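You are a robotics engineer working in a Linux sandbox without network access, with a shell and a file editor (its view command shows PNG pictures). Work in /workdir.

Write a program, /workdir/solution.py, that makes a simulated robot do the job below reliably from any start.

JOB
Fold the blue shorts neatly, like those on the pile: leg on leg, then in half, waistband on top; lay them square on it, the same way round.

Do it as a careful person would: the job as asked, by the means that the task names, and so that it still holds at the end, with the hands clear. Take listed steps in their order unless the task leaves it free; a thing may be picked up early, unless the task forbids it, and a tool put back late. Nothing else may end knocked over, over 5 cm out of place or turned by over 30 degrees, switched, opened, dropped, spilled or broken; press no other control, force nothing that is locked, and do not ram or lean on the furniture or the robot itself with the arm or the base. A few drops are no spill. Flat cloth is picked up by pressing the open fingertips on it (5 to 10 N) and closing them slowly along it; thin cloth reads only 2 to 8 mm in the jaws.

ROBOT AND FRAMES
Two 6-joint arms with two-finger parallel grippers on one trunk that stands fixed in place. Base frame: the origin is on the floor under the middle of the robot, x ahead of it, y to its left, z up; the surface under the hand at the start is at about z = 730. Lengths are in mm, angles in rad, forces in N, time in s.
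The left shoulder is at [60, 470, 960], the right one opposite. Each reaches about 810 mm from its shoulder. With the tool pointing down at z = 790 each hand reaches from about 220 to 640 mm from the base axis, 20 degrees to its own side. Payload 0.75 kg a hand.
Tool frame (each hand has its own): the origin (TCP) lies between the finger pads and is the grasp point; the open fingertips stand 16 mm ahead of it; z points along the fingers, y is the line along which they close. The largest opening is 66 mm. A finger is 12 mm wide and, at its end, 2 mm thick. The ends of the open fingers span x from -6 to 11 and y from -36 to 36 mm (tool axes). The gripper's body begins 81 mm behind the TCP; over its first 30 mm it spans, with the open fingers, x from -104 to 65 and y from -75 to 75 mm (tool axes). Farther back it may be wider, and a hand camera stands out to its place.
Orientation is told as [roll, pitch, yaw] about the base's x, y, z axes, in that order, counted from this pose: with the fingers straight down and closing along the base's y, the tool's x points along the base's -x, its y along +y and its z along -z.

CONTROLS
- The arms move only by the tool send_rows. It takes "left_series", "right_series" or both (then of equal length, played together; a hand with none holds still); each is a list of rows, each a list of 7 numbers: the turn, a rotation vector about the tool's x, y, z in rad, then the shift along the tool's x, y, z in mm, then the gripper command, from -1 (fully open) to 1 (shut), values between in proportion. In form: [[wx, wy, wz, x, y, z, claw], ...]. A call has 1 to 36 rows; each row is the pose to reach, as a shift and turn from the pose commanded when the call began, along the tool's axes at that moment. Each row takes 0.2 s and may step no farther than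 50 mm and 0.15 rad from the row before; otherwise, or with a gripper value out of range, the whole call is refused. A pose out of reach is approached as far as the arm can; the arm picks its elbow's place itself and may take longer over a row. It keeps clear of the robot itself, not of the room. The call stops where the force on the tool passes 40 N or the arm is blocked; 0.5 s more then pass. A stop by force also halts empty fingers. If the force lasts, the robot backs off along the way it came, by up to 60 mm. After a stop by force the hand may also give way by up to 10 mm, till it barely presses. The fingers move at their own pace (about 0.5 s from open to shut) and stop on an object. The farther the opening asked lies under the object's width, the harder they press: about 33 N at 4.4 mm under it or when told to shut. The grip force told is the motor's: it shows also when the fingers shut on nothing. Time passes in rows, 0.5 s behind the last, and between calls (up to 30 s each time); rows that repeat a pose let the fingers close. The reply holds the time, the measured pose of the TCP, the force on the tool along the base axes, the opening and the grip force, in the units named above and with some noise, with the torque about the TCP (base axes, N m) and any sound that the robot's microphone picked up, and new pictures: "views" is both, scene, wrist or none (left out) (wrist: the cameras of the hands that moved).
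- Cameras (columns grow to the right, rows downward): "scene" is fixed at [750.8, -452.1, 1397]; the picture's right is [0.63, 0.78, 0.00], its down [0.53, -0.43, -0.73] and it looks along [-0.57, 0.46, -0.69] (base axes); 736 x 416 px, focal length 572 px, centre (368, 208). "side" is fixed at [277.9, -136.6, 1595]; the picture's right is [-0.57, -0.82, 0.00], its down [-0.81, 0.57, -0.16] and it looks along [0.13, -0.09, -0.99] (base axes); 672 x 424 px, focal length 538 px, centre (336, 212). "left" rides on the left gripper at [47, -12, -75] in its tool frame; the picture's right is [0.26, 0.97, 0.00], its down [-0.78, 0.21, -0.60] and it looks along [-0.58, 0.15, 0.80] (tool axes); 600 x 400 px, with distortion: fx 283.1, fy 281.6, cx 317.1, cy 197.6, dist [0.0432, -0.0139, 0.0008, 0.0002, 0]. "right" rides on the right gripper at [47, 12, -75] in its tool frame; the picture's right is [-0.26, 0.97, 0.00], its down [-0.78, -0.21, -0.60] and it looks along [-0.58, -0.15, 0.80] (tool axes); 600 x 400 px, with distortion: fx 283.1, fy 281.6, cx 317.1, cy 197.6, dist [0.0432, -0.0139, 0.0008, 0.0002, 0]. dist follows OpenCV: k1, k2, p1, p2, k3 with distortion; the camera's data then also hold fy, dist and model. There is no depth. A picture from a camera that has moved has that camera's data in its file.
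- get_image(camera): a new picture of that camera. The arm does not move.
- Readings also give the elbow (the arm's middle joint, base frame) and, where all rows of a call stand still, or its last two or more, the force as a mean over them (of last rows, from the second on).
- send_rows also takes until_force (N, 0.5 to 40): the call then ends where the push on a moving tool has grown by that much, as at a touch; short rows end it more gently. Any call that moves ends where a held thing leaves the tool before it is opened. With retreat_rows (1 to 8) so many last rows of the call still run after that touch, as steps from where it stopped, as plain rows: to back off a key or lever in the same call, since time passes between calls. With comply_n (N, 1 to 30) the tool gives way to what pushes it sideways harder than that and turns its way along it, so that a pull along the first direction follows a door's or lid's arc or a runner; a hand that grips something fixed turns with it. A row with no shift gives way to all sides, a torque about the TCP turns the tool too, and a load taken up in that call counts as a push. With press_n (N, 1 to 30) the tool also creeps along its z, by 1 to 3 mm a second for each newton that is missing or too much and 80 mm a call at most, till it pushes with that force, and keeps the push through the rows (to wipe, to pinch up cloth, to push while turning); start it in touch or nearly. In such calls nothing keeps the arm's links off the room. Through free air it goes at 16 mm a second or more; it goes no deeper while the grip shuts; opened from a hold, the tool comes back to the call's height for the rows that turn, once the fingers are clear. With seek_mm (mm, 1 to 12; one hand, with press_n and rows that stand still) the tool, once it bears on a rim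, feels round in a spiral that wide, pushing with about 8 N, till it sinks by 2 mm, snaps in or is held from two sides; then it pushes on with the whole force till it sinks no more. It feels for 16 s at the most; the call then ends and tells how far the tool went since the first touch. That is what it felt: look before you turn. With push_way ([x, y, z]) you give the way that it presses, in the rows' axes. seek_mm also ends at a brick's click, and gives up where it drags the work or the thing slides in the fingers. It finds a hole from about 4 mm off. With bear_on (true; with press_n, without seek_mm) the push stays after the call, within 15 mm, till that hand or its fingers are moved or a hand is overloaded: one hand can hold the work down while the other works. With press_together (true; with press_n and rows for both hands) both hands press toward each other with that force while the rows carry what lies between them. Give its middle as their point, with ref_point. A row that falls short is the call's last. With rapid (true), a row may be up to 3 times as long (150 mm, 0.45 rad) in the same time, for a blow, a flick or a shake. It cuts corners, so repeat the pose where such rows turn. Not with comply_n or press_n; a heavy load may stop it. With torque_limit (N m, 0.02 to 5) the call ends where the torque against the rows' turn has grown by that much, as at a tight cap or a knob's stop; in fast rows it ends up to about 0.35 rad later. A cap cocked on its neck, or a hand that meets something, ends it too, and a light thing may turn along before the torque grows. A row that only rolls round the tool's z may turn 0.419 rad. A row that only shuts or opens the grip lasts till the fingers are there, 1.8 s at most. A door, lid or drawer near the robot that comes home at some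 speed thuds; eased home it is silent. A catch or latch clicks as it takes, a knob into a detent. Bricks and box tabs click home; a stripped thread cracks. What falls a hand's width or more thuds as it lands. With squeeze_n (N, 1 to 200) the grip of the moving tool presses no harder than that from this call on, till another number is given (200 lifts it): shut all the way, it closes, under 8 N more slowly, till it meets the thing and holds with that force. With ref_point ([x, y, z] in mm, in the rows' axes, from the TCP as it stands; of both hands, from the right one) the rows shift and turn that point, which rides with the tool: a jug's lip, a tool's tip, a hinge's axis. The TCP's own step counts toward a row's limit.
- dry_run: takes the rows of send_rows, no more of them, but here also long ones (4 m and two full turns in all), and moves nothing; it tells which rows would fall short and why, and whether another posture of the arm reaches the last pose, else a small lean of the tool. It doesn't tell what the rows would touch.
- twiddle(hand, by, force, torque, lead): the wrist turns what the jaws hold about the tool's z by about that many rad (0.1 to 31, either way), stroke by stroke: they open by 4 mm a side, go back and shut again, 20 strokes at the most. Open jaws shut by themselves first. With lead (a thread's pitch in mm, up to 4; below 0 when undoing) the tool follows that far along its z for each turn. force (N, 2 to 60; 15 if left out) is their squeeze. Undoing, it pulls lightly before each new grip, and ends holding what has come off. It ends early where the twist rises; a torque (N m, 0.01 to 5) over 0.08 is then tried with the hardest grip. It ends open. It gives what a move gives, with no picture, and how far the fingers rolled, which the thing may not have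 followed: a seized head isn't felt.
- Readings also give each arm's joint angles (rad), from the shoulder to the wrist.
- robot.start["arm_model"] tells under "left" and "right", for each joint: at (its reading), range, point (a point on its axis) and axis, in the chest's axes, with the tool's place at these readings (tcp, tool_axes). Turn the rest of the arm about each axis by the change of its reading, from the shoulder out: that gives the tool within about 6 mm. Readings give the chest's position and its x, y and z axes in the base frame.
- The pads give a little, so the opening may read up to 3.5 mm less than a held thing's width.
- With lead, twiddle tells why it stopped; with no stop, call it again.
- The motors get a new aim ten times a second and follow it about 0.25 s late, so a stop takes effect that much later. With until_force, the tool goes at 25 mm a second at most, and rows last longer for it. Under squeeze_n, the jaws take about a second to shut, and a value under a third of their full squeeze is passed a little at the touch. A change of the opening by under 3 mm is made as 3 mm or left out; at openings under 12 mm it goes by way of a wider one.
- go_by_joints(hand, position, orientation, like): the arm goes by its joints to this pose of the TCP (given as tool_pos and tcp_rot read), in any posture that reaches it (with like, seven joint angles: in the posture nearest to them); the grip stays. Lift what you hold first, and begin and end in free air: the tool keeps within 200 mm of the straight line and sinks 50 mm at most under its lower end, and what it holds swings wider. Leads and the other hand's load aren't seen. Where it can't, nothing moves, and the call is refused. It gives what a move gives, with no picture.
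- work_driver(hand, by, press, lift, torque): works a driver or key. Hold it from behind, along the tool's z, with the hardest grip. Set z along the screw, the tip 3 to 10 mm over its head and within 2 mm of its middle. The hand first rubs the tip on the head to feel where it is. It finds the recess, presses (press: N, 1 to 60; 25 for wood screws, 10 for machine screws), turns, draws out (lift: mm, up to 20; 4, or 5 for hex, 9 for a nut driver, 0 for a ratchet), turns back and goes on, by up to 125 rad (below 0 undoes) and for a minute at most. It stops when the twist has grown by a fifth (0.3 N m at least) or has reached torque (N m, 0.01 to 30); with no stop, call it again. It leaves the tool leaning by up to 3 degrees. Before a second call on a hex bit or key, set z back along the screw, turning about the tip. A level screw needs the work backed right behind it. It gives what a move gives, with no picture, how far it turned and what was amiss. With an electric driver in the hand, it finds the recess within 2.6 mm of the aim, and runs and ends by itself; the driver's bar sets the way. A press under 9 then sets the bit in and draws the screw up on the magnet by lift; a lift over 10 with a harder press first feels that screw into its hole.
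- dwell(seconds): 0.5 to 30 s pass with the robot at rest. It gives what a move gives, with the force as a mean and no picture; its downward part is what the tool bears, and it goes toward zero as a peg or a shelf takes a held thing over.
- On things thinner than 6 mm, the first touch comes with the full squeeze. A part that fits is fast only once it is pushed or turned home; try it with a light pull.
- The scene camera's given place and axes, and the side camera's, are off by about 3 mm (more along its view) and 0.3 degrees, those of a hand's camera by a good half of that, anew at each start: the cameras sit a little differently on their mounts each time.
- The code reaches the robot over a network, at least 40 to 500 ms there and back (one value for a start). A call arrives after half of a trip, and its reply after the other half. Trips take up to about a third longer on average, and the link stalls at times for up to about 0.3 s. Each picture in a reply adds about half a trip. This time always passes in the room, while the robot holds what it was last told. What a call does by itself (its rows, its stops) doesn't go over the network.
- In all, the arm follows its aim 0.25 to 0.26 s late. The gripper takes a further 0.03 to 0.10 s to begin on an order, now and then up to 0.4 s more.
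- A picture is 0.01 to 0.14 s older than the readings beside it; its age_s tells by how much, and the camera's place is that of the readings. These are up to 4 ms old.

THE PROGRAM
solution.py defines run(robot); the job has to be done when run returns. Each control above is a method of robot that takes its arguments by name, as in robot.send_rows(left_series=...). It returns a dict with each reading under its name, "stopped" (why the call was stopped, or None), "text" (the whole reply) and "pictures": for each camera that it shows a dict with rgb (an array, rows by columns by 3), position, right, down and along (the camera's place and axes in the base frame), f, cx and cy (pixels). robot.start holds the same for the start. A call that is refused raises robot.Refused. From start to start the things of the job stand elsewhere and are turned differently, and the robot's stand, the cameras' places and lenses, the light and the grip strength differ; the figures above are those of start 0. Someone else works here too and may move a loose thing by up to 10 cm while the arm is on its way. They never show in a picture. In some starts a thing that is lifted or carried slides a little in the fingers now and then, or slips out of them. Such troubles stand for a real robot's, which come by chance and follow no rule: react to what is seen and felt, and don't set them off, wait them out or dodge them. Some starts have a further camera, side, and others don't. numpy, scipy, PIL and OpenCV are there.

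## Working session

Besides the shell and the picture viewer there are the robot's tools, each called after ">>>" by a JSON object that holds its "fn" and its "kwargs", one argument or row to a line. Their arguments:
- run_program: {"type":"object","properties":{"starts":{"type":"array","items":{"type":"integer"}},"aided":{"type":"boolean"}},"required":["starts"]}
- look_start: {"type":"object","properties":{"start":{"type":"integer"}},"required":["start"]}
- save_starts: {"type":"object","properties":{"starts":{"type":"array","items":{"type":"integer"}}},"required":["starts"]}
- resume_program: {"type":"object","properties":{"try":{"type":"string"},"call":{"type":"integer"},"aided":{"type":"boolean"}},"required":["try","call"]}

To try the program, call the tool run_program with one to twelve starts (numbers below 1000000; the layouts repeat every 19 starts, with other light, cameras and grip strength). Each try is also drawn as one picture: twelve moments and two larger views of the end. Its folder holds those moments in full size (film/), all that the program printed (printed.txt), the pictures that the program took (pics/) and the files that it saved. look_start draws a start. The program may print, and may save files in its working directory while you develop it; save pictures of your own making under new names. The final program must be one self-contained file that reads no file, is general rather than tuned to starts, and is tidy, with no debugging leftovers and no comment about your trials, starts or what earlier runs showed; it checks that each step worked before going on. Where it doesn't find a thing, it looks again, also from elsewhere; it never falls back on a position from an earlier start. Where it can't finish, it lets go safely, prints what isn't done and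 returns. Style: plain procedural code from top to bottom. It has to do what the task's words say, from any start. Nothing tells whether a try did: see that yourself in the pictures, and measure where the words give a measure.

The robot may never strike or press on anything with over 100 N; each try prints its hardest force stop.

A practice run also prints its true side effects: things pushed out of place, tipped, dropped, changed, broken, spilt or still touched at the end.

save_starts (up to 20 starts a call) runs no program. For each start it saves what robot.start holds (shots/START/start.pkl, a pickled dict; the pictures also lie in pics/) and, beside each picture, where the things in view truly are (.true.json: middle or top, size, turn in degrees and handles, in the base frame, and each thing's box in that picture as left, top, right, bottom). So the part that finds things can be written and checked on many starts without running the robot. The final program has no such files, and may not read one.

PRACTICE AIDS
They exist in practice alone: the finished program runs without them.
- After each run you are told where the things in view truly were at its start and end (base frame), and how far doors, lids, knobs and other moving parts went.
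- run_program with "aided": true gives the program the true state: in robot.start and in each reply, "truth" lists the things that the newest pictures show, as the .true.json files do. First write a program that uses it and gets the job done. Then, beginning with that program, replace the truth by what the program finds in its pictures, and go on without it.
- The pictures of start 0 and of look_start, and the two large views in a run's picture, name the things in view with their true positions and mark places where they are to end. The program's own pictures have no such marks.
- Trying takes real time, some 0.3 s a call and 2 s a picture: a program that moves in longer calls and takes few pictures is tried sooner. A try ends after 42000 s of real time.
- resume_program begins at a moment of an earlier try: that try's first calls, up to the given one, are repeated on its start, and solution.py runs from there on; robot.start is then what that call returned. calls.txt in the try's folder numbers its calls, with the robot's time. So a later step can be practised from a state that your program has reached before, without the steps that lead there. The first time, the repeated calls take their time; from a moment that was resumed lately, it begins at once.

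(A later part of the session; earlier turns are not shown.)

```bash
cd /workdir; cat fin/a.py
```

```text
"""Folds the blue shorts like those on the pile and lays them square on it.

1. The arms and cameras are calibrated on the outline of the spread shorts.
2. The shorts are slid through a quarter turn, folded leg on leg, and slid back.
3. Only the right hand reaches the pile, so the pile is pushed up beside the shorts.
4. Both hands lift the shorts by the line of the second fold and lay them on the pile, waistband on top.
5. The pile is pushed back to where it stood.

A pose on the table is (x, y, angle). Outlines and spots on the shorts are (u, n): u runs from the hems towards the waist
(on folded shorts from the cross fold), n to the left of the centre seam. A tool is the matrix of the hand's axes.
"""
import cv2
import numpy as np
from scipy.optimize import least_squares
from scipy.spatial.transform import Rotation

LEFT, RIGHT = "left", "right"
HANDS = (LEFT, RIGHT)
SHOULDER = {LEFT: np.array([60.0, 470.0, 960.0]), RIGHT: np.array([60.0, -470.0, 960.0])}
FINGERS_DOWN = np.diag([-1.0, 1.0, -1.0])
TIP = 16.0                      # fingertips ahead of the TCP
OPEN = 66.0

TABLE = 730.0
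PILE_TOP = TABLE + 32
PILE_EDGE = TABLE + 19          # the level at which the pile's outline is seen
PACKET_EDGE = PILE_TOP + 12     # the same for the folded blue shorts on it

SIDE = np.array([(187, 0), (183, 8), (172, 15), (150, 19), (0, 35), (0, 318), (165, 303), (177, 298), (188, 287), (210, 286),
                 (250, 279), (300, 265), (350, 246), (400, 223), (440, 198), (483, 198), (478, 160), (478, 0)], float)
SPREAD = np.vstack([SIDE, SIDE[-2:0:-1] * [1, -1]])
HALVED = SIDE[::-1] * [1, -1]
FOLDED = np.array([(2, -9), (280, -4), (279, -201), (240, -202), (204, -222), (204, -297), (191, -298), (191, -311),
                   (60, -301), (3, -286)], float)
LENGTH = 480.0                  # from the hems to the waist
CENTRE = np.array([240.0, 0.0])     # of the spread shorts
MIDDLE = np.array([139.0, -158.5])  # of folded shorts

MAP_X, MAP_Y, CELL = (-50.0, 1050.0), (-950.0, 600.0), 5.0
ARM_DOUBT = np.r_[[0.03] * 6, [0.003] * 3, [0.003] * 3, [1.5] * 3]   # joint offsets, joint sag, the camera's turn and shift
MOUNT_DOUBT = np.r_[[0.005] * 3, [3.0] * 3]                          # a fixed camera's turn and shift

# The last reply, each camera's errors and colour cast, and for each hand its plan (where it is meant to be),
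# its aim (what it was told) and its trim (the difference).
state = {}


class Failed(Exception):
    """A step could not be done."""


# ---------------------------------------------------------------- geometry

def unit(angle):
    return np.array([np.cos(angle), np.sin(angle)])


def axes(angle):
    return np.array([unit(angle), unit(angle + np.pi / 2)])


def world(pose, spots):
    return pose[:2] + np.asarray(spots, float) @ axes(pose[2])


def local(pose, places):
    return (np.asarray(places, float) - pose[:2]) @ axes(pose[2]).T


def leftward(pose):
    return unit(pose[2] + np.pi / 2)


def placed(spot, place, angle):
    """The pose that puts a spot of an outline at this place."""
    return np.r_[np.asarray(place, float) - np.asarray(spot, float) @ axes(angle), angle]


def at_height(place, z):
    return np.array([place[0], place[1], z], float)


def distance(place, other):
    return np.linalg.norm(np.subtract(place, other), axis=-1)


def apart(pose, other, spots):
    """How far the spots lie apart at most between two poses."""
    return distance(world(pose, spots), world(other, spots)).max()


def turn(vector):
    return Rotation.from_rotvec(vector).as_matrix()


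def turn_vector(matrix):
    return Rotation.from_matrix(matrix).as_rotvec()


def grid(xs, ys):
    return np.stack(np.meshgrid(xs, ys, indexing="ij"), -1)


def outside(outline, spots):
    """The distance of the spots from an outline, negative inside it."""
    edge = np.roll(outline, -1, 0) - outline
    offset = spots[:, None] - outline
    rest = offset - np.clip((offset * edge).sum(2) / (edge * edge).sum(1), 0, 1)[..., None] * edge
    gap = np.hypot(rest[..., 0], rest[..., 1]).min(1)
    with np.errstate(divide="ignore", invalid="ignore"):
        share = offset[..., 1] / edge[:, 1]
        crossed = (share >= 0) & (share < 1) & (offset[..., 0] < share * edge[:, 0])
    return np.where(crossed.sum(1) % 2, -gap, gap)


# ---------------------------------------------------------------- where the hands truly are

def reading(hand, reply):
    """The fingertips' place and the tool, as the motors tell them."""
    tool = Rotation.from_euler("xyz", reply[hand + "_tcp_rot"]).as_matrix() @ FINGERS_DOWN
    return np.array(reply[hand + "_tool_pos"]) + TIP * tool[:, 2], tool


def error_twists(hand, reply, point):
    """Turn and shift at a point on the hand for each unit of joint offset, joint sag and camera mount error."""
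    model = state["model"][hand]
    rotation, shift, joints = np.eye(3), np.zeros(3), []
    for place, axis, was, now in zip(model["point"], model["axis"], model["at"], reply[hand + "_joint angles"]):
        place, axis = rotation @ place + shift, rotation @ axis
        if axis.any():
            joints.append((place + reply["chest position"], axis))
            step = turn(axis * (now - was))
            rotation, shift = step @ rotation, step @ (shift - place) + place
    places, ways = np.array(joints).transpose(1, 0, 2)
    offsets = np.c_[ways, np.cross(ways, point - places)]
    tip, tool = reading(hand, reply)
    weights = [(8, (places[1] + places[2]) / 2), (4, places[2]), (7, (places[2] + places[4]) / 2), (10, tip - 120 * tool[:, 2])]
    sags = []
    for joint, first in ((1, 0), (2, 2), (4, 3)):
        moment = sum(np.cross(place - places[joint], [0, 0, -weight / 1000]) for weight, place in weights[first:])
        sags.append(offsets[joint] * (moment @ ways[joint]))
    return np.vstack([offsets, sags, np.kron(np.eye(2), tool.T)])


def where(hand):
    """The fingertips' true place and the true tool."""
    tip, tool = reading(hand, state["reply"])
    twist = state["error"][hand][:9] @ error_twists(hand, state["reply"], tip)[:9]
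    return tip + twist[3:], turn(twist[:3]) @ tool


def holds(hand, width):
    """Whether the shut fingers have cloth of at least this thickness between them."""
    return state["plan"][hand][2] == 0 and state["reply"][hand + "_grip_width"] >= width


# ---------------------------------------------------------------- pictures

def chroma(rgb):
    """Blueness, greenness and brightness of each pixel."""
    log = np.log(cv2.GaussianBlur(rgb.astype(np.float32), (0, 0), 0.9) + 4)
    return log[..., 2] - log[..., 0], log[..., 1] - (log[..., 0] + log[..., 2]) / 2, np.exp(log.max(2))


def colour_cast(pictures):
    """A camera's cast: the shift that brings its commonest hues onto denim blue, wood and grey."""
    blueness, greenness, bright = np.hstack([np.array(chroma(picture["rgb"])).reshape(3, -1) for picture in pictures])
    hues, shifts = np.arange(-1.5, 1.5, 0.02), np.arange(-0.45, 0.46, 0.02)
    counts = np.sqrt(np.convolve(np.histogram(blueness[bright > 50], len(hues), (-1.51, 1.49))[0], np.hanning(11), "same"))
    scores = sum(share * np.interp(shifts + hue, hues, counts) for hue, share in ((0.5, 1), (-0.71, 1), (-0.02, 0.5)))
    shift = shifts[scores.argmax()]
    blue = (np.abs(blueness - shift - 0.5) < 0.15) & (bright > 50)
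    return shift, np.median(greenness[blue]) + 0.03 if blue.sum() > 500 else 0.0


def near(mask, radius):
    solid = cv2.morphologyEx(mask.astype(np.uint8), cv2.MORPH_OPEN, np.ones((3, 3), np.uint8))
    return cv2.dilate(solid, cv2.getStructuringElement(cv2.MORPH_ELLIPSE, (2 * radius + 1,) * 2)) > 0


def crossings(field, allowed):
    """Sub-pixel places where the field changes its sign."""
    found = []
    for down, right in ((1, 0), (0, 1)):
        here, there = field[:-1, :-1], field[down:field.shape[0] - 1 + down, right:field.shape[1] - 1 + right]
        rows, columns = np.nonzero((here * there < 0) & allowed[:-1, :-1])
        share = here[rows, columns] / (here[rows, columns] - there[rows, columns])
        found.append(np.c_[columns + share * right, rows + share * down])
    return np.vstack(found)


def make_view(camera, reply):
    """A picture sorted into blue, red and wood, with the sight lines to the edges of the blue and of the red."""
    picture = reply["pictures"][camera]
    blueness, greenness, bright = chroma(picture["rgb"])
    blueness, greenness = blueness - state["cast"][camera][0], greenness - state["cast"][camera][1]
    blue = (blueness > 0.22) & (np.abs(greenness) < 0.13) & (bright > 25)
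    wood = (blueness < -0.4) & (greenness > -0.08) & (greenness < 0.2) & (bright > 40)
    red = (blueness < -0.35) & (greenness < -0.19) & (bright > 35)
    lens = np.array([[picture["f"], 0, picture["cx"]], [0, picture.get("fy", picture["f"]), picture["cy"]], [0, 0, 1]], float)
    view = {"camera": camera, "blue": blue, "red": red, "wood": wood, "lens": lens, "lines": {},
            "distortion": np.array(picture.get("dist", np.zeros(5)), float), "origin": np.array(picture["position"], float),
            "axes": np.array([picture["right"], picture["down"], picture["along"]], float)}
    view["twists"] = error_twists(camera, reply, view["origin"]) if camera in HANDS else np.eye(6)
    edges = {"blue": crossings(blueness + 0.08, near(blue, 4) & near(wood | red, 4)),
             "red": crossings(greenness + 0.17, near(red, 4) & ~near(blue, 4))}
    for colour, pixels in edges.items():
        pixels = pixels[::1 + len(pixels) // 400]
        flat = cv2.undistortPoints(pixels[:, None], lens, view["distortion"])[:, 0] if len(pixels) else pixels
        view["lines"][colour] = np.c_[flat, np.ones(len(flat))]
    return view


def camera_pose(view, error=None):
    twist = (state["error"][view["camera"]] if error is None else error) @ view["twists"]
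    return view["origin"] + twist[3:], view["axes"] @ turn(twist[:3]).T


def on_plane(view, lines, z, error=None):
    """Where sight lines meet the level z, and how many millimetres a pixel spans there."""
    origin, frame = camera_pose(view, error)
    ways = lines @ frame
    length = (z - origin[2]) / np.minimum(ways[:, 2], -1e-3)
    return origin[:2] + length[:, None] * ways[:, :2], length * np.linalg.norm(ways, axis=1) / view["lens"][0, 0]


def sample(view, image, places, z):
    """What an image of this view shows at places on the level z; 0 outside the picture."""
    origin, frame = camera_pose(view)
    seen = (places - origin[:2]) @ frame[:, :2].T + (z - origin[2]) * frame[:, 2]
    flat = seen[..., :2] / np.maximum(seen[..., 2:], 1e-3)
    radius = np.minimum((flat ** 2).sum(-1, keepdims=True), 3)
    bent = flat * (1 + view["distortion"][0] * radius + view["distortion"][1] * radius ** 2)
    pixels = bent * np.diag(view["lens"])[:2] + view["lens"][:2, 2]
    return cv2.remap(image.astype(np.float32), np.clip(pixels, -9, 9999).astype(np.float32), None, cv2.INTER_LINEAR)


def evidence(views, colour, places, z):
    """From 1 where the views show the colour to -1 where they show what lies under it; 0 where nothing is seen."""
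    total = 0
    for view in views:
        under = view["wood"] | view["red"] if colour == "blue" else view["wood"]
        total = total + sample(view, view[colour] * 1.0 - under, places, z)
    return np.clip(total, -1, 1)


def edge_points(views, colour, z):
    found = [on_plane(view, view["lines"][colour], z) for view in views]
    return np.vstack([places[span < 3.5] for places, span in found])


# ---------------------------------------------------------------- finding outlines

def search(views, colour, outline, z, angle):
    """The rough pose, turned by about this angle, at which the outline best encloses the colour; None if there is none."""
    seen = evidence(views, colour, grid(np.arange(*MAP_X, CELL), np.arange(*MAP_Y, CELL)), z).astype(np.float32)
    best_score, best = 0.5, None
    for tried in angle + np.arange(-0.6, 0.61, 0.04):
        corners = outline @ axes(tried)
        low = corners.min(0) - 30
        inner = np.zeros(((corners.max(0) + 30 - low) / CELL).astype(int), np.uint8)
        cv2.fillPoly(inner, [np.round((corners - low)[:, ::-1] / CELL).astype(np.int32)], 1)
        pattern = 2 * inner.astype(np.float32) - cv2.dilate(inner, np.ones((11, 11), np.uint8))
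        scores = cv2.matchTemplate(seen, pattern, cv2.TM_CCORR) / inner.sum()
        cell = np.unravel_index(scores.argmax(), scores.shape)
        if scores[cell] > best_score:
            best_score, best = scores[cell], np.r_[[MAP_X[0], MAP_Y[0]] + CELL * np.array(cell) - low, tried]
    return best


def refine(points, outline, pose, gates=(25, 12)):
    """The pose that lays the outline on the edge points near it; None if they are too few."""
    for gate in gates:
        chosen = points[np.abs(outside(outline, local(pose, points))) < gate]
        if len(chosen) < 40:
            return None
        pose = least_squares(lambda p: outside(outline, local(p, chosen)), pose, loss="cauchy", f_scale=gate / 4, x_scale=[1, 1, 0.004]).x
    return pose


def find(views, colour, outline, z, angle):
    rough = search(views, colour, outline, z, angle)
    return None if rough is None else refine(edge_points(views, colour, z), outline, rough)


def mismatch(views, colour, outline, pose, z):
    """The share of what is seen along the outline that has the wrong colour for this pose."""
    spots = grid(np.arange(-80.0, 570, 10), np.arange(-400.0, 410, 10))
    gap = outside(outline, spots.reshape(-1, 2)).reshape(spots.shape[:2])
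    seen = evidence(views, colour, world(pose, spots), z) * np.sign(gap) * (np.abs(gap) > 20) * (np.abs(gap) < 80)
    return (seen > 0.5).sum() / ((np.abs(seen) > 0.5).sum() + 50)


def shift_onto(points, outline, pose, scale, guess=(0, 0)):
    """The shift that lays the outline on the edge points; it stays small in a direction that they leave open."""
    return least_squares(lambda s: np.r_[outside(outline, local(pose, points - s)), 0.2 * s], guess, loss="soft_l1", f_scale=scale).x


def offset_seen(views, hand, outline, pose, spot, z):
    """How far the blue edges round a spot lie from where the pose has them, in this hand's view; None if they aren't seen."""
    views = [view for view in views if view["camera"] == hand]
    points, shift = edge_points(views, "blue", z), np.zeros(2)
    spots = local(pose, points)
    outward = np.column_stack([outside(outline, spots + step) - outside(outline, spots) for step in np.eye(2)])
    if len(points):     # a finger that mirrors the table has blue beyond it; a true edge has not
        points = points[evidence(views, "blue", world(pose, spots + 4 * outward)[None], z)[0] < 0.5]
    for gate in (45, 15, 6):
        spots = local(pose, points - shift)
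        chosen = points[(np.abs(outside(outline, spots)) < gate) & (distance(spots, spot) < 55 + gate)]
        if len(chosen) < 15:
            return None
        shift = shift_onto(chosen, outline, pose, gate / 5, shift)
    return shift
< truncated lines 314-402 >
...path in paths.items()}
    for first in range(0, count, 36):
        series = {"views": views} if views and first + 36 >= count else {}
        for hand, path in paths.items():
            (first_tip, first_tool), (shift, rotation) = state["aim"][hand], state["trim"][hand]
            rows = series[hand + "_series"] = []
            for row in path[first:first + 36]:
                tip, tool = row[0] + shift, rotation @ row[1]
                step = first_tool.T @ (tip - TIP * tool[:, 2] - first_tip + TIP * first_tool[:, 2])
                rows.append(np.r_[turn_vector(first_tool.T @ tool), step, np.clip(1 - 2 * row[2] / OPEN, -1, 1)].tolist())
                state["aim"][hand], state["plan"][hand] = (tip, tool), row
        try:
            state["reply"] = robot.send_rows(**series, **options)
            trouble = state["reply"]["stopped"] or ("out of reach" if "out of reach" in state["reply"]["text"] else None)
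        except robot.Refused as refusal:
            trouble = refusal
        if trouble:
            for hand in paths:
                take_bearings(hand)
            raise Failed(f"a move ended early ({trouble})")


def move(robot, ways, step=45.0, hold=0, **options):
    """Leads the hands together through waypoints of (fingertip place, tool, opening); what one leaves out stays as it is."""
    paths = {}
    for hand in ways:
        (tip, tool), (shift, rotation) = state["aim"][hand], state["trim"][hand]
        paths[hand] = [(tip - shift, rotation.T @ tool, state["plan"][hand][2])]
    last = {hand: state["plan"][hand] for hand in ways}
    for index in range(max(len(way) for way in ways.values())):
        legs, count = {}, 1
        for hand, way in ways.items():
            start, given = paths[hand][-1], way[min(index, len(way) - 1)]
            goal = last[hand] = (*given, *last[hand][len(given):])
            shift, spin = goal[0] - start[0], turn_vector(goal[1] @ start[1].T)
            legs[hand] = (start, shift, spin, goal[2])
            count = max(count, int(np.ceil(np.linalg.norm(shift) / step)), int(np.ceil(np.linalg.norm(spin) / 0.14)))
        for hand, ((tip, tool, gap), shift, spin, opening) in legs.items():
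            for share in np.arange(1, count + 1) / count:
                paths[hand].append((tip + share * shift, turn(share * spin) @ tool, (1 - share) * gap + share * opening))
    play(robot, {hand: path[1:] + path[-1:] * hold for hand, path in paths.items()}, **options)


def carry(robot, ways, **options):
    """Moves through waypoints of (fingertip place, yaw), leaning the tools no more than their reach needs."""
    move(robot, {hand: [(tip, leaning(hand, tip, yaw)) for tip, yaw in way] for hand, way in ways.items()}, 35, **options)


def miss(hand):
    """The shift and the turn from where the hand truly stands to where it is meant to be."""
    (tip, tool), (goal_tip, goal_tool, _) = where(hand), state["plan"][hand]
    return goal_tip - tip, turn_vector(goal_tool @ tool.T)


def trim(hands):
    """Adds what the soft joints leave the hands short by to their next commands."""
    for hand in hands:
        (shift, rotation), (short, twist) = state["trim"][hand], miss(hand)
        state["trim"][hand] = (shift + np.clip(short * [0.9, 0.9, 0.7], -20, 20), turn(np.clip(twist, -0.07, 0.07)) @ rotation)


def retarget(hand, shift):
    """Shifts the place where the hand is meant to be; settle then takes it there."""
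    state["plan"][hand] = (state["plan"][hand][0] + shift, *state["plan"][hand][1:])
    state["trim"][hand] = (state["trim"][hand][0] - shift, state["trim"][hand][1])


def settle(robot, hands, tolerance):
    """Comes down afresh on the same place, with trimmed commands, until the hands truly stand there."""
    for _ in range(3):
        misses = {hand: miss(hand) for hand in hands}
        hands = [hand for hand, (short, twist) in misses.items()
                 if np.linalg.norm(short * [1, 1, 0.35]) > tolerance or np.linalg.norm(twist) > 0.007 * tolerance]
        if not hands:
            return
        trim(hands)
        plans = {hand: state["plan"][hand] for hand in hands}
        move(robot, {hand: [(tip - back * tool[:, 2],) for back in (40, 40, 20, 0)] for hand, (tip, tool, _) in plans.items()}, hold=1)


def hover(robot, grips, z, **options):
    """Brings the hands over grips of (place, yaw, opening, dip). The finger that dip points to stands that much lower."""
    ways = {}
    for hand, (place, yaw, opening, dip) in grips.items():
        tool = turn(np.cross([0, 0, 1], at_height(dip, 0)) / opening) @ leaning(hand, at_height(place, z), yaw, True)
        tip = at_height(place, z + 23)
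        ways[hand] = [(tip - 45 * tool[:, 2], tool, opening), (tip,)]
    move(robot, ways, hold=2, **options)


def pressing(place, tool, z):
    """Where to send fingertips that are to press on the level z: the farther the arm reaches, the more it gives."""
    return at_height(place, z + 6 - 22 * np.hypot(tool[0, 2], tool[1, 2]))


def touch(robot, hands, z):
    """Sets the fingertips on what lies under them, pressing on until each hand feels it."""
    rises = (6, 0, 0, 0, 0, 0)
    for _ in range(5):
        plans = {hand: state["plan"][hand] for hand in hands}
        paths = {hand: [(pressing(tip, tool, z + up), tool, gap) for up in rises] for hand, (tip, tool, gap) in plans.items()}
        try:
            play(robot, paths, press_n=4)
        except Failed:
            continue
        hands, rises = [hand for hand in hands if state["reply"][hand + "_force"][2] < 5], (0, 0, 0)
        if not hands:
            return


def note_sinking(hands):
    """Brings plan and aim up to date with how far the hands sank while they pressed."""
    for hand in hands:
        tip, tool, opening = state["plan"][hand]
        sunk = at_height((0, 0), pressing(tip, tool, where(hand)[0][2] - 11)[2] - tip[2])
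        state["aim"][hand] = (state["aim"][hand][0] + sunk, state["aim"][hand][1])
        state["plan"][hand] = (tip + sunk, tool, opening)


def shut(robot, shifts, force, pace):
    """Shuts the pressed fingertips along the cloth, by pace millimetres a row, while each hand moves by its shift."""
    paths = {hand: [] for hand in shifts}
    for hand, shift in shifts.items():
        tip, tool, opening = state["plan"][hand]
        for row, gap in enumerate([*np.arange(opening - pace, 12, -pace), 0.0]):
            share = min((opening - gap + pace / 2) / opening, 1)
            nudge = 0.15 * (-1) ** row      # a row without any shift would wait for the fingers
            paths[hand].append((tip + at_height(share * shift + nudge, 0), tool, gap))
    try:
        play(robot, paths, press_n=force)
        note_sinking(shifts)
    except Failed as why:
        print("The fingers may not have shut well:", why)


def release(robot, hands, opening, sweeps=None, rises=(3, 8)):
    """Opens the fingers and lifts them off; with sweeps they first brush aside, which lays a pinched edge out again."""
    if sweeps:      # a gripper that is late to open would drag the cloth along
        move(robot, {hand: [(*state["plan"][hand][:2], 14.0)] for hand in hands})
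    ways = {hand: [] for hand in hands}
    for hand in hands:
        start, tool, gap = state["plan"][hand]
        for row, up in enumerate((*rises, 25, 55, 85), 1):
            tip = start + at_height(sweeps[hand] * min(row / len(rises), 1) if sweeps else (0, 0), up)
            ways[hand].append((tip, within_reach(hand, tip, tool), max(gap + (opening - gap) * min(row / 3, 1), 14)))
    try:
        move(robot, ways)
    except Failed:      # cloth that drops from between the fingers ends the move
        move(robot, {hand: way[-1:] for hand, way in ways.items()})


# ---------------------------------------------------------------- looking

def both(tip, yaw, tilt):
    """A post of (fingertip place, yaw, tilt) for the left hand, and its mirror image for the right."""
    return {LEFT: (tip, yaw, tilt), RIGHT: ((tip[0], -tip[1], tip[2]), -yaw, tilt)}


ROUND = (both((340, 190, 980), -0.3, 0.0), both((560, 230, 980), -2.0, 0.3), both((430, 250, 1100), -1.2, 0.0),
         both((290, 430, 1100), -0.6, -0.2))
HIGH_ROUND = (both((330, 250, 1130), -0.2, 0.0), both((450, 330, 1100), -1.5, 0.1), both((290, 560, 1100), 0.0, -0.1))
OVER_TURNED = both((440, 280, 1020), -1.0, 0.1)
OVER_CROSSWISE = both((400, 280, 1020), -1.0, 0.1)
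OVER_HALVED = {LEFT: ((380, 370, 1020), -0.6, 0.1), RIGHT: ((380, -80, 1020), 0.9, 0.2)}
ASIDE = both((340, 330, 1040), -0.5, 0.0)


def over_pile(pile):
    x, y = world(pile, MIDDLE)
    return {RIGHT: ((max(x - 130, 290), y - 40, 1080), 0.0, 0.0)}


def round_pile(pile):
    (x, y), side = world(pile, MIDDLE), world(pile, (MIDDLE[0], 0))[1]
    return [{RIGHT: ((max(x - 110, 285), y - 50, 1080), 0.0, -0.25), LEFT: ((x, side + 120, 1045), -1.4, 0.22)},
            {RIGHT: ((x + 10, y - 50, 1080), 0.0, 0.0)}]


def go_to(robot, post, **options):
    ways = {}
    for hand, (tip, yaw, tilt) in post.items():
        tip = np.array(tip, float)
        ways[hand] = [(tip, pointing(yaw, tilt, bearing(hand, tip)), OPEN)]
    move(robot, ways, **options)


def shoot(robot, *posts):
    """Takes the open hands to the posts for a picture each, then adds those of the fixed cameras."""
    shots = []
    for post in posts:
        go_to(robot, post, hold=2, views="wrist")
        shots += [(hand, state["reply"]) for hand in state["reply"]["pictures"]]
    return shots + [(camera, robot.get_image(camera=camera)) for camera in state["cameras"] if camera not in HANDS]


def look(robot, *posts):
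    return [make_view(*shot) for shot in shoot(robot, *posts)]


def last_views():
    return [make_view(camera, state["reply"]) for camera in state["reply"]["pictures"]]


def locate(robot, post, colour, outline, z, angle):
    """Finds an outline from a post, or else from all round, and makes sure that the cloth has that shape."""
    for posts in ((post,), HIGH_ROUND):
        views = look(robot, *posts)
        pose = find(views, colour, outline, z, angle)
        if pose is not None and mismatch(views, colour, outline, pose, z) < 0.12:
            return pose
    raise Failed(f"the {colour} shorts don't lie as they should")


def survey(robot):
    """Looks the table over from several sides, calibrates the arms and cameras, and finds the spread shorts and the pile."""
    for posts in (ROUND, HIGH_ROUND + ROUND):
        shots = shoot(robot, *posts)
        state["cast"] = {camera: colour_cast([reply["pictures"][camera] for name, reply in shots if name == camera])
                         for camera in state["cameras"]}
        views = [make_view(*shot) for shot in shots]
        shorts = search(views, "blue", SPREAD, TABLE + 3, 0.0)
        if shorts is None:
            continue
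        state["error"], shorts, misfit = calibrate(views, shorts)
        for hand in HANDS:
            take_bearings(hand)
        pile = find(views, "red", FOLDED, PILE_EDGE, 0.0)
        if misfit < 2 and pile is not None:
            return shorts, pile
    raise Failed("the spread shorts and the pile weren't found")


# ---------------------------------------------------------------- sliding and pinching cloth

def swing(start, end, count):
    """Poses on the way from one pose to another, turning about the one point that stays in place."""
    angle = end[2] - start[2]
    pivot = np.linalg.solve(np.eye(2) - axes(angle).T, end[:2] - start[:2] @ axes(angle))
    return [np.r_[pivot + (start[:2] - pivot) @ axes(angle * share), start[2] + angle * share] for share in np.linspace(0, 1, count)]


def glide(start, end, spot, count):
    """Poses on the way from one pose to another, with one spot going straight."""
    ends = [np.r_[world(pose, spot), pose[2]] for pose in (start, end)]
    return [placed(spot, (x, y), angle) for x, y, angle in np.linspace(*ends, count)]


def clear_of(pile, outline, pose, gap):
    """The pose, moved to the left as far as is needed to leave a gap to the pile."""
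    return pose + [0, max(world(pile, FOLDED)[:, 1].max() + gap - world(pose, outline)[:, 1].min(), 0), 0]


def slide(robot, outline, poses, spots, z, stretch, opening=50.0):
    """Presses both hands on the shorts and slides them through the poses, drawing the cloth between the hands taut.

    It is left undone where the shorts no longer lie at the first pose; the caller looks at the outcome in any case."""
    yaws, spots = {}, dict(spots)
    for hand in HANDS:
        reaches = [distance(world(pose, spots[hand]), SHOULDER[hand][:2]) for pose in poses]
        farthest = poses[np.argmax(reaches)]
        yaws[hand] = bearing(hand, world(farthest, spots[hand])) - farthest[2]
        spots[hand] = spots[hand] - max(max(reaches) - 698, 0) * unit(yaws[hand])
    along = (spots[LEFT] - spots[RIGHT]) / distance(spots[LEFT], spots[RIGHT])
    ways = {hand: [] for hand in HANDS}
    for index, pose in enumerate(poses[1:], 1):
        for hand, sign in ((LEFT, 0.5), (RIGHT, -0.5)):
            place = world(pose, spots[hand] + sign * stretch * min(index / 3, 1) * along)
            tool = leaning(hand, at_height(place, z), pose[2] + yaws[hand], True)
            ways[hand].append((pressing(place, tool, z), tool))
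    try:
        hover(robot, {hand: (world(poses[0], spots[hand]), poses[0][2] + yaws[hand], opening, (0, 0)) for hand in HANDS}, z,
              views="wrist")
        if mismatch(last_views(), "blue", outline, poses[0], z) < 0.15:
            settle(robot, HANDS, 4)
            touch(robot, HANDS, z)
            move(robot, ways, 30, press_n=5)
            note_sinking(HANDS)
    except Failed as why:
        print("A slide was cut short:", why)
    release(robot, HANDS, max(opening, 28.0))


def pinch(robot, outline, pose, edges, z, opening, beside, force, pace, follow):
    """Pinches edges given as (spot, side, yaw, dip): one finger lands so far beside the edge, the other on the cloth.

    While the fingers shut, the hand goes inward by the share follow of its opening, so that the outer finger scoops.
    Without follow the edge is a corner, and the hand is aimed at it in both directions."""
    out = {hand: side * leftward(pose) for hand, (_, side, _, _) in edges.items()}
    hover(robot, {hand: (world(pose, spot) - (opening / 2 - beside) * out[hand], pose[2] + yaw, opening, dip * out[hand])
                  for hand, (spot, _, yaw, dip) in edges.items()}, z, views="wrist")
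    views = last_views()
    for hand, (spot, _, _, _) in edges.items():
        offset = offset_seen(views, hand, outline, pose, spot, z)
        if offset is None:
            raise Failed(f"the edge to be pinched isn't under the {hand} hand")
        if follow:
            offset = -outside(outline, local(pose, [world(pose, spot) - offset]))[0] * out[hand]
        retarget(hand, at_height(offset, 0))
    settle(robot, edges, 2.5)
    touch(robot, list(edges), z)
    shut(robot, {hand: -follow * opening * out[hand] for hand in edges}, force, pace)
```

```bash
cd /workdir; cat fin/b.py
```

```text
# ---------------------------------------------------------------- leg on leg

CORNER = {LEFT: np.array([458.0, 198.0]), RIGHT: np.array([28.0, 315.0])}   # the waist's and the hem's
CORNER_YAW = {LEFT: -np.pi, RIGHT: 0.0}
# A corner is let go this far short: brushing it out carries it on, and the lower leg is to show, or it would escape the next pinch.
CORNER_INSET = {LEFT: 6.0, RIGHT: 18.0}


def turn_spread(robot, shorts, pile, centre):
    """Slides the spread shorts through a quarter turn, which brings both corners of one side within reach."""
    for _ in range(6):
        if shorts[2] < 0.45:
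            goal, spots, stretch = placed(CENTRE, (615, min(105, centre + 165)), 0.77), {LEFT: (410, 105), RIGHT: (140, -185)}, 26
        else:
            goal, spots, stretch = placed(CENTRE, (580, -40), 1.62), {LEFT: (140, 255), RIGHT: (112, -120)}, 6
        goal = clear_of(pile, SPREAD, goal, 25)
        if shorts[2] > 1.4 and apart(shorts, goal, SPREAD) < 60 and world(shorts, CORNER[RIGHT])[0] > 242:
            return shorts
        poses = swing(shorts, goal, 9)
        slide(robot, SPREAD, poses[:2] + [clear_of(pile, SPREAD, pose, 12) for pose in poses[2:]], spots, TABLE + 2, stretch)
        shorts = locate(robot, OVER_TURNED, "blue", SPREAD, TABLE + 3, (shorts[2] + 3 * goal[2]) / 4)
    raise Failed("the shorts couldn't be turned")


def grip_corners(robot, shorts):
    """Pinches the near waist corner and the near hem corner. Tells the shorts' pose and how much cloth each hand has bitten."""
    bite, missing = {}, HANDS
    for opening in (34.0, 40.0, 40.0, 46.0):
        edges = {hand: (CORNER[hand], 1, CORNER_YAW[hand], 1.5) for hand in missing}
        try:
            pinch(robot, SPREAD, shorts, edges, TABLE + 2, opening, beside=9, force=7, pace=OPEN, follow=0)
        except Failed as why:
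            print("A pinch was cut short:", why)
            release(robot, HANDS, 40.0)
            shorts, missing = locate(robot, OVER_TURNED, "blue", SPREAD, TABLE + 3, shorts[2]), HANDS
            continue
        bite.update({hand: opening - 9 for hand in missing})
        missing = [hand for hand in missing if not holds(hand, 1)]
        if not missing:
            return shorts, bite
        release(robot, missing, 40.0, {hand: 12 * leftward(shorts) for hand in missing})
    raise Failed("the corners couldn't be pinched")


def lead_corners(robot, pose, span, hem, waist, **options):
    """Leads the held corners, span apart, through stations of (n, height over the table)."""
    ways = {hand: [] for hand in HANDS}
    for stations in zip(hem, waist):
        half = np.sqrt(span ** 2 - distance(*stations) ** 2) / 2
        for hand, u, (n, up) in zip((RIGHT, LEFT), (243 - half, 243 + half), stations):
            ways[hand].append((at_height(world(pose, (u, n)), TABLE + up), pose[2] + CORNER_YAW[hand]))
    carry(robot, ways, **options)
    if not all(holds(hand, 0.7) for hand in HANDS):
        raise Failed("a corner slipped out")


def lengthened(stations, by):
    """Stations of an arc round the centre seam, moved out from it."""
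    return np.array(stations) * (1 + by / np.linalg.norm(stations, axis=1, keepdims=True))


def far_half(views, guess):
    """The pose of the half that lies still, from its outer edges."""
    points = edge_points(views, "blue", TABLE + 3)
    pose = refine(points[local(guess, points)[:, 1] < -150], HALVED, guess, (45, 12))
    return guess if pose is None else pose


def fold_leg_on_leg(robot, shorts):
    """Draws the shorts nearer by the corners of the near half, and lays that half over on the far one."""
    shorts, bite = grip_corners(robot, shorts)
    free = {hand: CORNER[hand][1] - bite[hand] for hand in HANDS}
    span = np.hypot(CORNER[LEFT][0] - CORNER[RIGHT][0], free[LEFT] - free[RIGHT]) + 12
    pose = placed(CENTRE, (375, world(shorts, CENTRE)[1]), (shorts[2] + np.pi / 2) / 2)
    rise = ([(125, 135), (195, 255), (110, 280)], [(40, 80), (102, 160), (58, 180)])
    fall = ([(10, 282), (-40, 260), (-120, 203), (-200, 128)], [(5, 175), (-26, 156), (-70, 120), (-118, 78)])
    for hem, waist in (rise, fall):
        lead_corners(robot, pose, span, lengthened(hem, free[RIGHT] - 294), lengthened(waist, free[LEFT] - 177), hold=2, views="both")
        views = last_views()
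        pose = far_half(views, pose)

    corners = {RIGHT: np.array([0.0, -318.0]), LEFT: np.array([481.0, -198.0])}
    for hand in HANDS:
        offset = offset_seen(views, hand, HALVED, pose, corners[hand], TABLE + 3)
        if offset is not None:
            corners[hand] += offset @ axes(pose[2]).T
    pose = placed(CENTRE, world(pose, ((corners[LEFT][0] + corners[RIGHT][0]) / 2, 0)), pose[2])
    hem, waist = (corners[hand][1] + CORNER_INSET[hand] + bite[hand] / 2 for hand in (RIGHT, LEFT))
    trim(HANDS)
    lead_corners(robot, pose, span, [(hem + 26, 62), (hem + 8, 30)], [(waist + 18, 42), (waist + 6, 25)], hold=1)
    trim(HANDS)
    lead_corners(robot, pose, span, [(hem, 15)], [(waist, 15)], hold=1)
    release(robot, HANDS, 30.0, {hand: -50 * leftward(pose) for hand in HANDS}, (0, 0, 0, 0, 2))
    return locate(robot, OVER_CROSSWISE, "blue", HALVED, TABLE + 4, pose[2])


def turn_back(robot, halved, pile, centre):
    """Slides the halved shorts back to lie the pile's way round, and to the left."""
    goal = np.array([228.0, min(288, centre + 405), 0.0])
    for _ in range(4):
        poses = glide(halved, goal, (225, -135), 10)
        poses[1:] = [clear_of(pile, HALVED, pose, 12) for pose in poses[1:]]
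        slide(robot, HALVED, poses, {LEFT: (390, -75), RIGHT: (95, -165)}, TABLE + 5, 12)
        halved = locate(robot, OVER_HALVED, "blue", HALVED, TABLE + 4, halved[2] / 4)
        if apart(halved, goal, HALVED) < 45:
            return halved
    raise Failed("the halved shorts couldn't be turned back")


# ---------------------------------------------------------------- moving the pile

RED_TOP, BLUE_TOP = ("red", PILE_EDGE), ("blue", PACKET_EDGE)
# For the pile's left side (1) and its right side (-1): the spot where the fingertips meet it, how far that face is
# turned against the top shorts, and how far the hand leans away from it.
FACES = {1: ((136.0, 0.0), -0.04, 0.48), -1: ((126.0, -312.0), -0.11, 0.3)}
TIGHTEST_BEND = 420.0       # the least radius of a curve that the pile follows


def heading(pile, side):
    """The way that the pile goes when it is pushed on this side."""
    return -side * unit(pile[2] + FACES[side][1] + np.pi / 2)


def way_left(pile, goal, side):
    return (world(goal, MIDDLE) - world(pile, MIDDLE)) @ heading(pile, side)


def steered(pile, goal, side):
    """Poses along the gentle curve that brings a pile, pushed on this side, nearest to the goal."""
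    step = way_left(pile, goal, side) / 10

    def curve(x):
        poses = [pile]
        for bend in x[1:] * step / TIGHTEST_BEND:
            middle = world(poses[-1], MIDDLE) + x[0] * step * heading(poses[-1] + [0, 0, bend / 2], side)
            poses.append(placed(MIDDLE, middle, poses[-1][2] + bend))
        return poses

    def residuals(x):
        end = curve(x)[-1]
        return np.r_[(world(end, MIDDLE) - world(goal, MIDDLE)) * [1, 2], 160 * (end[2] - goal[2]), 2 * x[1:]]

    return curve(least_squares(residuals, np.r_[1, np.zeros(10)], bounds=([0.5] + [-1] * 10, [1.5] + [1] * 10)).x)


def pusher(pile, side, gap, z):
    """The open right hand at a gap from one side of the pile, leaning away from what lies on top."""
    spot, skew, lean = FACES[side]
    tip = at_height(world(pile, spot) - gap * heading(pile, side), z)
    tools = [pointing(pile[2] + skew + np.pi / 2, tilt, pile[2] + skew - side * np.pi / 2) for tilt in np.arange(lean, -0.3, -0.02)]
    return tip, first_in_reach(RIGHT, tip, tools, 12), OPEN


def push_along(robot, poses, side):
    """Pushes the pile through the poses, low enough for the fingertips to meet the lowest shorts."""
    try:
        move(robot, {RIGHT: [pusher(poses[0], side, 34, z) for z in (900, TABLE + 12)]}, hold=1)
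        for part in np.array_split(poses, 3):
            trim([RIGHT])
            move(robot, {RIGHT: [pusher(pose, side, 0, TABLE + 3) for pose in part]}, 25)
    except Failed as why:
        print("Pushing the pile was cut short:", why)
    tip, back = state["plan"][RIGHT][0], -heading(poses[-1], side)
    move(robot, {RIGHT: [(tip + at_height(30 * back, 12),), (tip + at_height(45 * back, 160),)]})


def locate_top(robot, pile, top):
    """The pose of the shorts on top of the pile, given as (colour, level)."""
    return locate(robot, over_pile(pile), top[0], FOLDED, top[1], pile[2])


def push_pile(robot, pile, goal, side, top, seen):
    """Pushes the pile towards a pose, keeping track of it by its top shorts, last seen at seen. Tells where it ends."""
    under, twist = local(seen, pile[:2]), pile[2] - seen[2]
    for stroke in range(5):
        if way_left(pile, goal, side) < 14 + 2 * stroke:
            break
        poses = steered(pile, goal, side)
        if way_left(pile, goal, side) > 220:
            poses = poses[:7]
        push_along(robot, poses, side)
        seen = locate_top(robot, poses[-1], top)
        pile = np.r_[world(seen, under), seen[2] + twist]
    return pile


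def fetch_pile(robot, home, halved):
    """Pushes the pile up beside the halved shorts, where both hands reach over it."""
    goal = np.array([np.clip(home[0] - 15, 234, 255), world(halved, (10, -350))[1], halved[2] + 0.05])
    pile = push_pile(robot, home, goal, -1, RED_TOP, home)
    if apart(pile, goal, FOLDED[:2]) > 80 or pile[0] < 200:
        raise Failed("the pile couldn't be brought near")
    return pile


def return_pile(robot, pile, home, top):
    """Pushes the pile back to where it stood."""
    go_to(robot, {LEFT: ASIDE[LEFT]})
    seen = locate_top(robot, pile, top)
    pile = push_pile(robot, seen if top is RED_TOP else pile, home, 1, top, seen)
    if distance(world(pile, MIDDLE), world(home, MIDDLE)) > 45 or abs(pile[2] - home[2]) > 0.45:
        raise Failed("the pile isn't quite back in its place")


# ---------------------------------------------------------------- in half, onto the pile

FOLD_EDGES = {LEFT: (np.array([227.5, 0.0]), 1, 0.0, 4), RIGHT: (np.array([231.0, -282.0]), -1, 0.0, 4)}
# The opening, how far beside the edge the outer finger lands, and the least that the cloth must read in the jaws.
FOLD_GRIPS = ((46.0, 9, 3.1), (52.0, 10, 2.5), (58.0, 11, 1.5))
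FOLD_MIDDLE = -144.0                    # n of the point midway between the hands
FOLD_TAUT = 9.0                         # the hands are drawn apart by this much
FLAP_END = {LEFT: 288.0, RIGHT: 283.0}  # where the waist would end on the pile if the pinch took up no cloth
CLEARANCE = 28.0                        # of the hanging shorts over the pile
# Stations of the hands: how far from their last place, and how high over the pile. The waist lands beyond the pile and is
# drawn up onto it, which smooths it; the hands still bear most of the weight then, or the pile would be drawn along.
DRAPE = ((254, 252), (243, 175), (150, 150), (85, 115), (48, 92), (18, 48), (0, 16))


def has_both_legs(robot, halved, spot):
    """Draws the open edge, held at the spot, a little up and inward. Tells whether no leg has stayed on the table under it."""
    carry(robot, {RIGHT: [(at_height(world(halved, spot + [0, 20]), TABLE + 42), halved[2])]}, hold=2, views="wrist")
    tip = where(RIGHT)[0]
    beside_tip = world(np.r_[tip[:2], halved[2]], grid(np.arange(-10.0, 0, 2), np.arange(-32.0, -15, 2)))
    bare = evidence(last_views(), "blue", beside_tip, tip[2] - 5) < -0.5
    return bare.mean() > 0.08


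def lift_fold_line(robot, halved):
    """Pinches both ends of the line of the second fold, and lifts them. Tells the shorts' pose and the spots that are held."""
    for opening, beside, width in FOLD_GRIPS:
        try:
            pinch(robot, HALVED, halved, FOLD_EDGES, TABLE + 5, opening, beside, force=9, pace=8, follow=0.45)
        except Failed as why:
            print("A pinch was cut short:", why)
            release(robot, HANDS, opening)
        else:
            spots = {hand: local(halved, where(hand)[0][:2]) for hand in HANDS}
            places = {hand: world(halved, spots[hand]) for hand in HANDS}
            if all(holds(hand, width) for hand in HANDS) and has_both_legs(robot, halved, spots[RIGHT]):
                carry(robot, {hand: [(at_height(places[hand], TABLE + 140), halved[2])] for hand in HANDS}, hold=2, views="both")
                if all(holds(hand, width - 0.7) for hand in HANDS):
                    return halved, spots
            carry(robot, {hand: [(at_height(places[hand], TABLE + 12), halved[2])] for hand in HANDS})
            release(robot, HANDS, 50.0, {LEFT: 45 * leftward(halved), RIGHT: -30 * leftward(halved)}, (4, 6, 8, 8, 10))
        halved = locate(robot, OVER_HALVED, "blue", HALVED, TABLE + 4, halved[2])
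    raise Failed("the halved shorts couldn't be lifted")


def lay_on_pile(robot, halved, pile):
    """Carries the shorts over the pile, hanging from their fold line, and lays them on it from the far side. Tells the pile's pose."""
    halved, spots = lift_fold_line(robot, halved)
    views = last_views()
    if mismatch(views, "red", FOLDED, pile, PILE_EDGE) > 0.15:
        moved = find(views, "red", FOLDED, PILE_EDGE, pile[2])
        pile = pile if moved is None else moved
    half = (spots[LEFT][1] - spots[RIGHT][1] + FOLD_TAUT) / 2
    last = {hand: np.array([FLAP_END[hand] - LENGTH + spots[hand][0], FOLD_MIDDLE + side * half]) for hand, side in zip(HANDS, (1, -1))}
    clear = LENGTH - min(spot[0] for spot in spots.values()) + CLEARANCE

    def lead(stations, hold):
        carry(robot, {hand: [(at_height(world(pile, last[hand] + [ahead, 0]), PILE_TOP + up), pile[2]) for ahead, up in stations]
                      for hand in HANDS}, hold=hold)
        if not all(holds(hand, 1.5) for hand in HANDS):
            raise Failed("the shorts slipped out")

    carry(robot, {hand: [(at_height(world(halved, spots[hand]), PILE_TOP + clear), halved[2])] for hand in HANDS})
    lead([(DRAPE[0][0] - 35, clear), DRAPE[0]], 2)
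    for stations in (DRAPE[1:2], DRAPE[2:-1], DRAPE[-1:], DRAPE[-1:]):
        trim(HANDS)
        lead(stations, 1)
    release(robot, HANDS, 56.0, {LEFT: 50 * leftward(pile), RIGHT: -50 * leftward(pile)}, (0, 0, 2, 4, 6))
    return pile


# ---------------------------------------------------------------- square on the pile

def pile_beneath(views, pile):
    """The pile's pose, from as much of its red edges as shows under the blue shorts."""
    points = edge_points(views, "red", PILE_EDGE)
    return pile + np.r_[shift_onto(points[np.abs(outside(FOLDED, local(pile, points))) < 45], FOLDED, pile, 5), 0]


def overhangs(views, pile):
    """How far the blue shorts stand out over the pile on each side that is seen."""
    u, n = local(pile, edge_points(views, "blue", PACKET_EDGE)).T
    sides = {"near": (-u, np.abs(n + 145) < 120), "far": (u - 280, np.abs(n + 100) < 85),
             "left": (n - 2, np.abs(u - 140) < 130), "right": (-313 - n, np.abs(u - 165) < 55)}
    seen = {name: out[along & (np.abs(out) < 45)] for name, (out, along) in sides.items()}
    return {name: np.percentile(out, 88) for name, out in seen.items() if len(out) > 20}


def measure(robot, pile):
    """Looks at the shorts on the pile. Tells the pile's pose and the overhangs."""
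    views = []
    for posts in (round_pile(pile), HIGH_ROUND):
        views += look(robot, *posts)
        pile = pile_beneath(views, pile)
        out = overhangs(views, pile)
        if len(out) == 4:
            return pile, out
    raise Failed("the folded shorts aren't seen to lie on the pile")


def spread_to_width(robot, pile):
    """Strokes the waist part to the left and the hems to the right while the shorts are narrower than the pile."""
    pile, out = measure(robot, pile)
    for _ in range(2):
        if out["left"] + out["right"] > -13:
            break
        left, right = 10 + np.clip(-out["left"], 0, 16), 22 + np.clip(-out["right"], -10, 24)    # the arms give by the first part
        poses = [pile + np.r_[share * (left - right) / 2 * leftward(pile), 0] for share in (0, 1 / 3, 2 / 3, 1, 1)]
        slide(robot, FOLDED, poses, {LEFT: (238, -50), RIGHT: (156, -284 - out["right"])}, PILE_TOP + 10, left + right, 20.0)
        pile, out = measure(robot, pile)
    return pile, out


def check_square(out):
    errors = {**{f"{name} edge": value for name, value in out.items()},
              "length": out["near"] + out["far"], "width": out["left"] + out["right"]}
    worst = max(errors, key=lambda name: abs(errors[name]))
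    if abs(errors[worst]) > 25:
        raise Failed(f"their {worst} is {abs(errors[worst]):.0f} mm off the pile's")


# ---------------------------------------------------------------- the job

def let_go(robot):
    """Lowers what the hands still hold, opens them and takes them up and aside."""
    try:
        holding = [hand for hand in HANDS if holds(hand, 0.7) and state["plan"][hand][0][2] > PILE_TOP + 45]
        if holding:
            plans = {hand: state["plan"][hand] for hand in holding}
            tips = {hand: at_height(tip, PILE_TOP + 40) for hand, (tip, _, _) in plans.items()}
            move(robot, {hand: [(tips[hand], within_reach(hand, tips[hand], plans[hand][1]))] for hand in holding}, 30)
        low = [hand for hand in HANDS if state["plan"][hand][0][2] < 900]
        if low:
            release(robot, low, 50.0)
        go_to(robot, ASIDE)
    except Failed as why:
        print("The hands couldn't be taken aside:", why)


def run(robot):
    start = robot.start
    state.update(reply=start, model=start["arm_model"], cameras=list(start["pictures"]), aim={}, trim={})
    state["plan"] = {hand: (None, None, OPEN) for hand in HANDS}
    state["error"] = {camera: np.zeros(len(ARM_DOUBT if camera in HANDS else MOUNT_DOUBT)) for camera in state["cameras"]}
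    for hand in HANDS:
        take_bearings(hand)

    home, top = None, RED_TOP
    try:
        shorts, pile = survey(robot)
        centre = world(shorts, CENTRE)[1]
        shorts = turn_spread(robot, shorts, pile, centre)
        halved = fold_leg_on_leg(robot, shorts)
        halved = turn_back(robot, halved, pile, centre)
        home = pile = locate_top(robot, pile, top)
        pile = fetch_pile(robot, home, halved)
        pile, top = lay_on_pile(robot, halved, pile), BLUE_TOP
        pile, out = spread_to_width(robot, pile)
        check_square(out)
    except Failed as why:
        print("The shorts don't lie neatly folded on the pile:", why)
        let_go(robot)

    if home is not None:
        try:
            return_pile(robot, pile, home, top)
        except Failed as why:
            print("The pile isn't put back:", why)
            let_go(robot)
```

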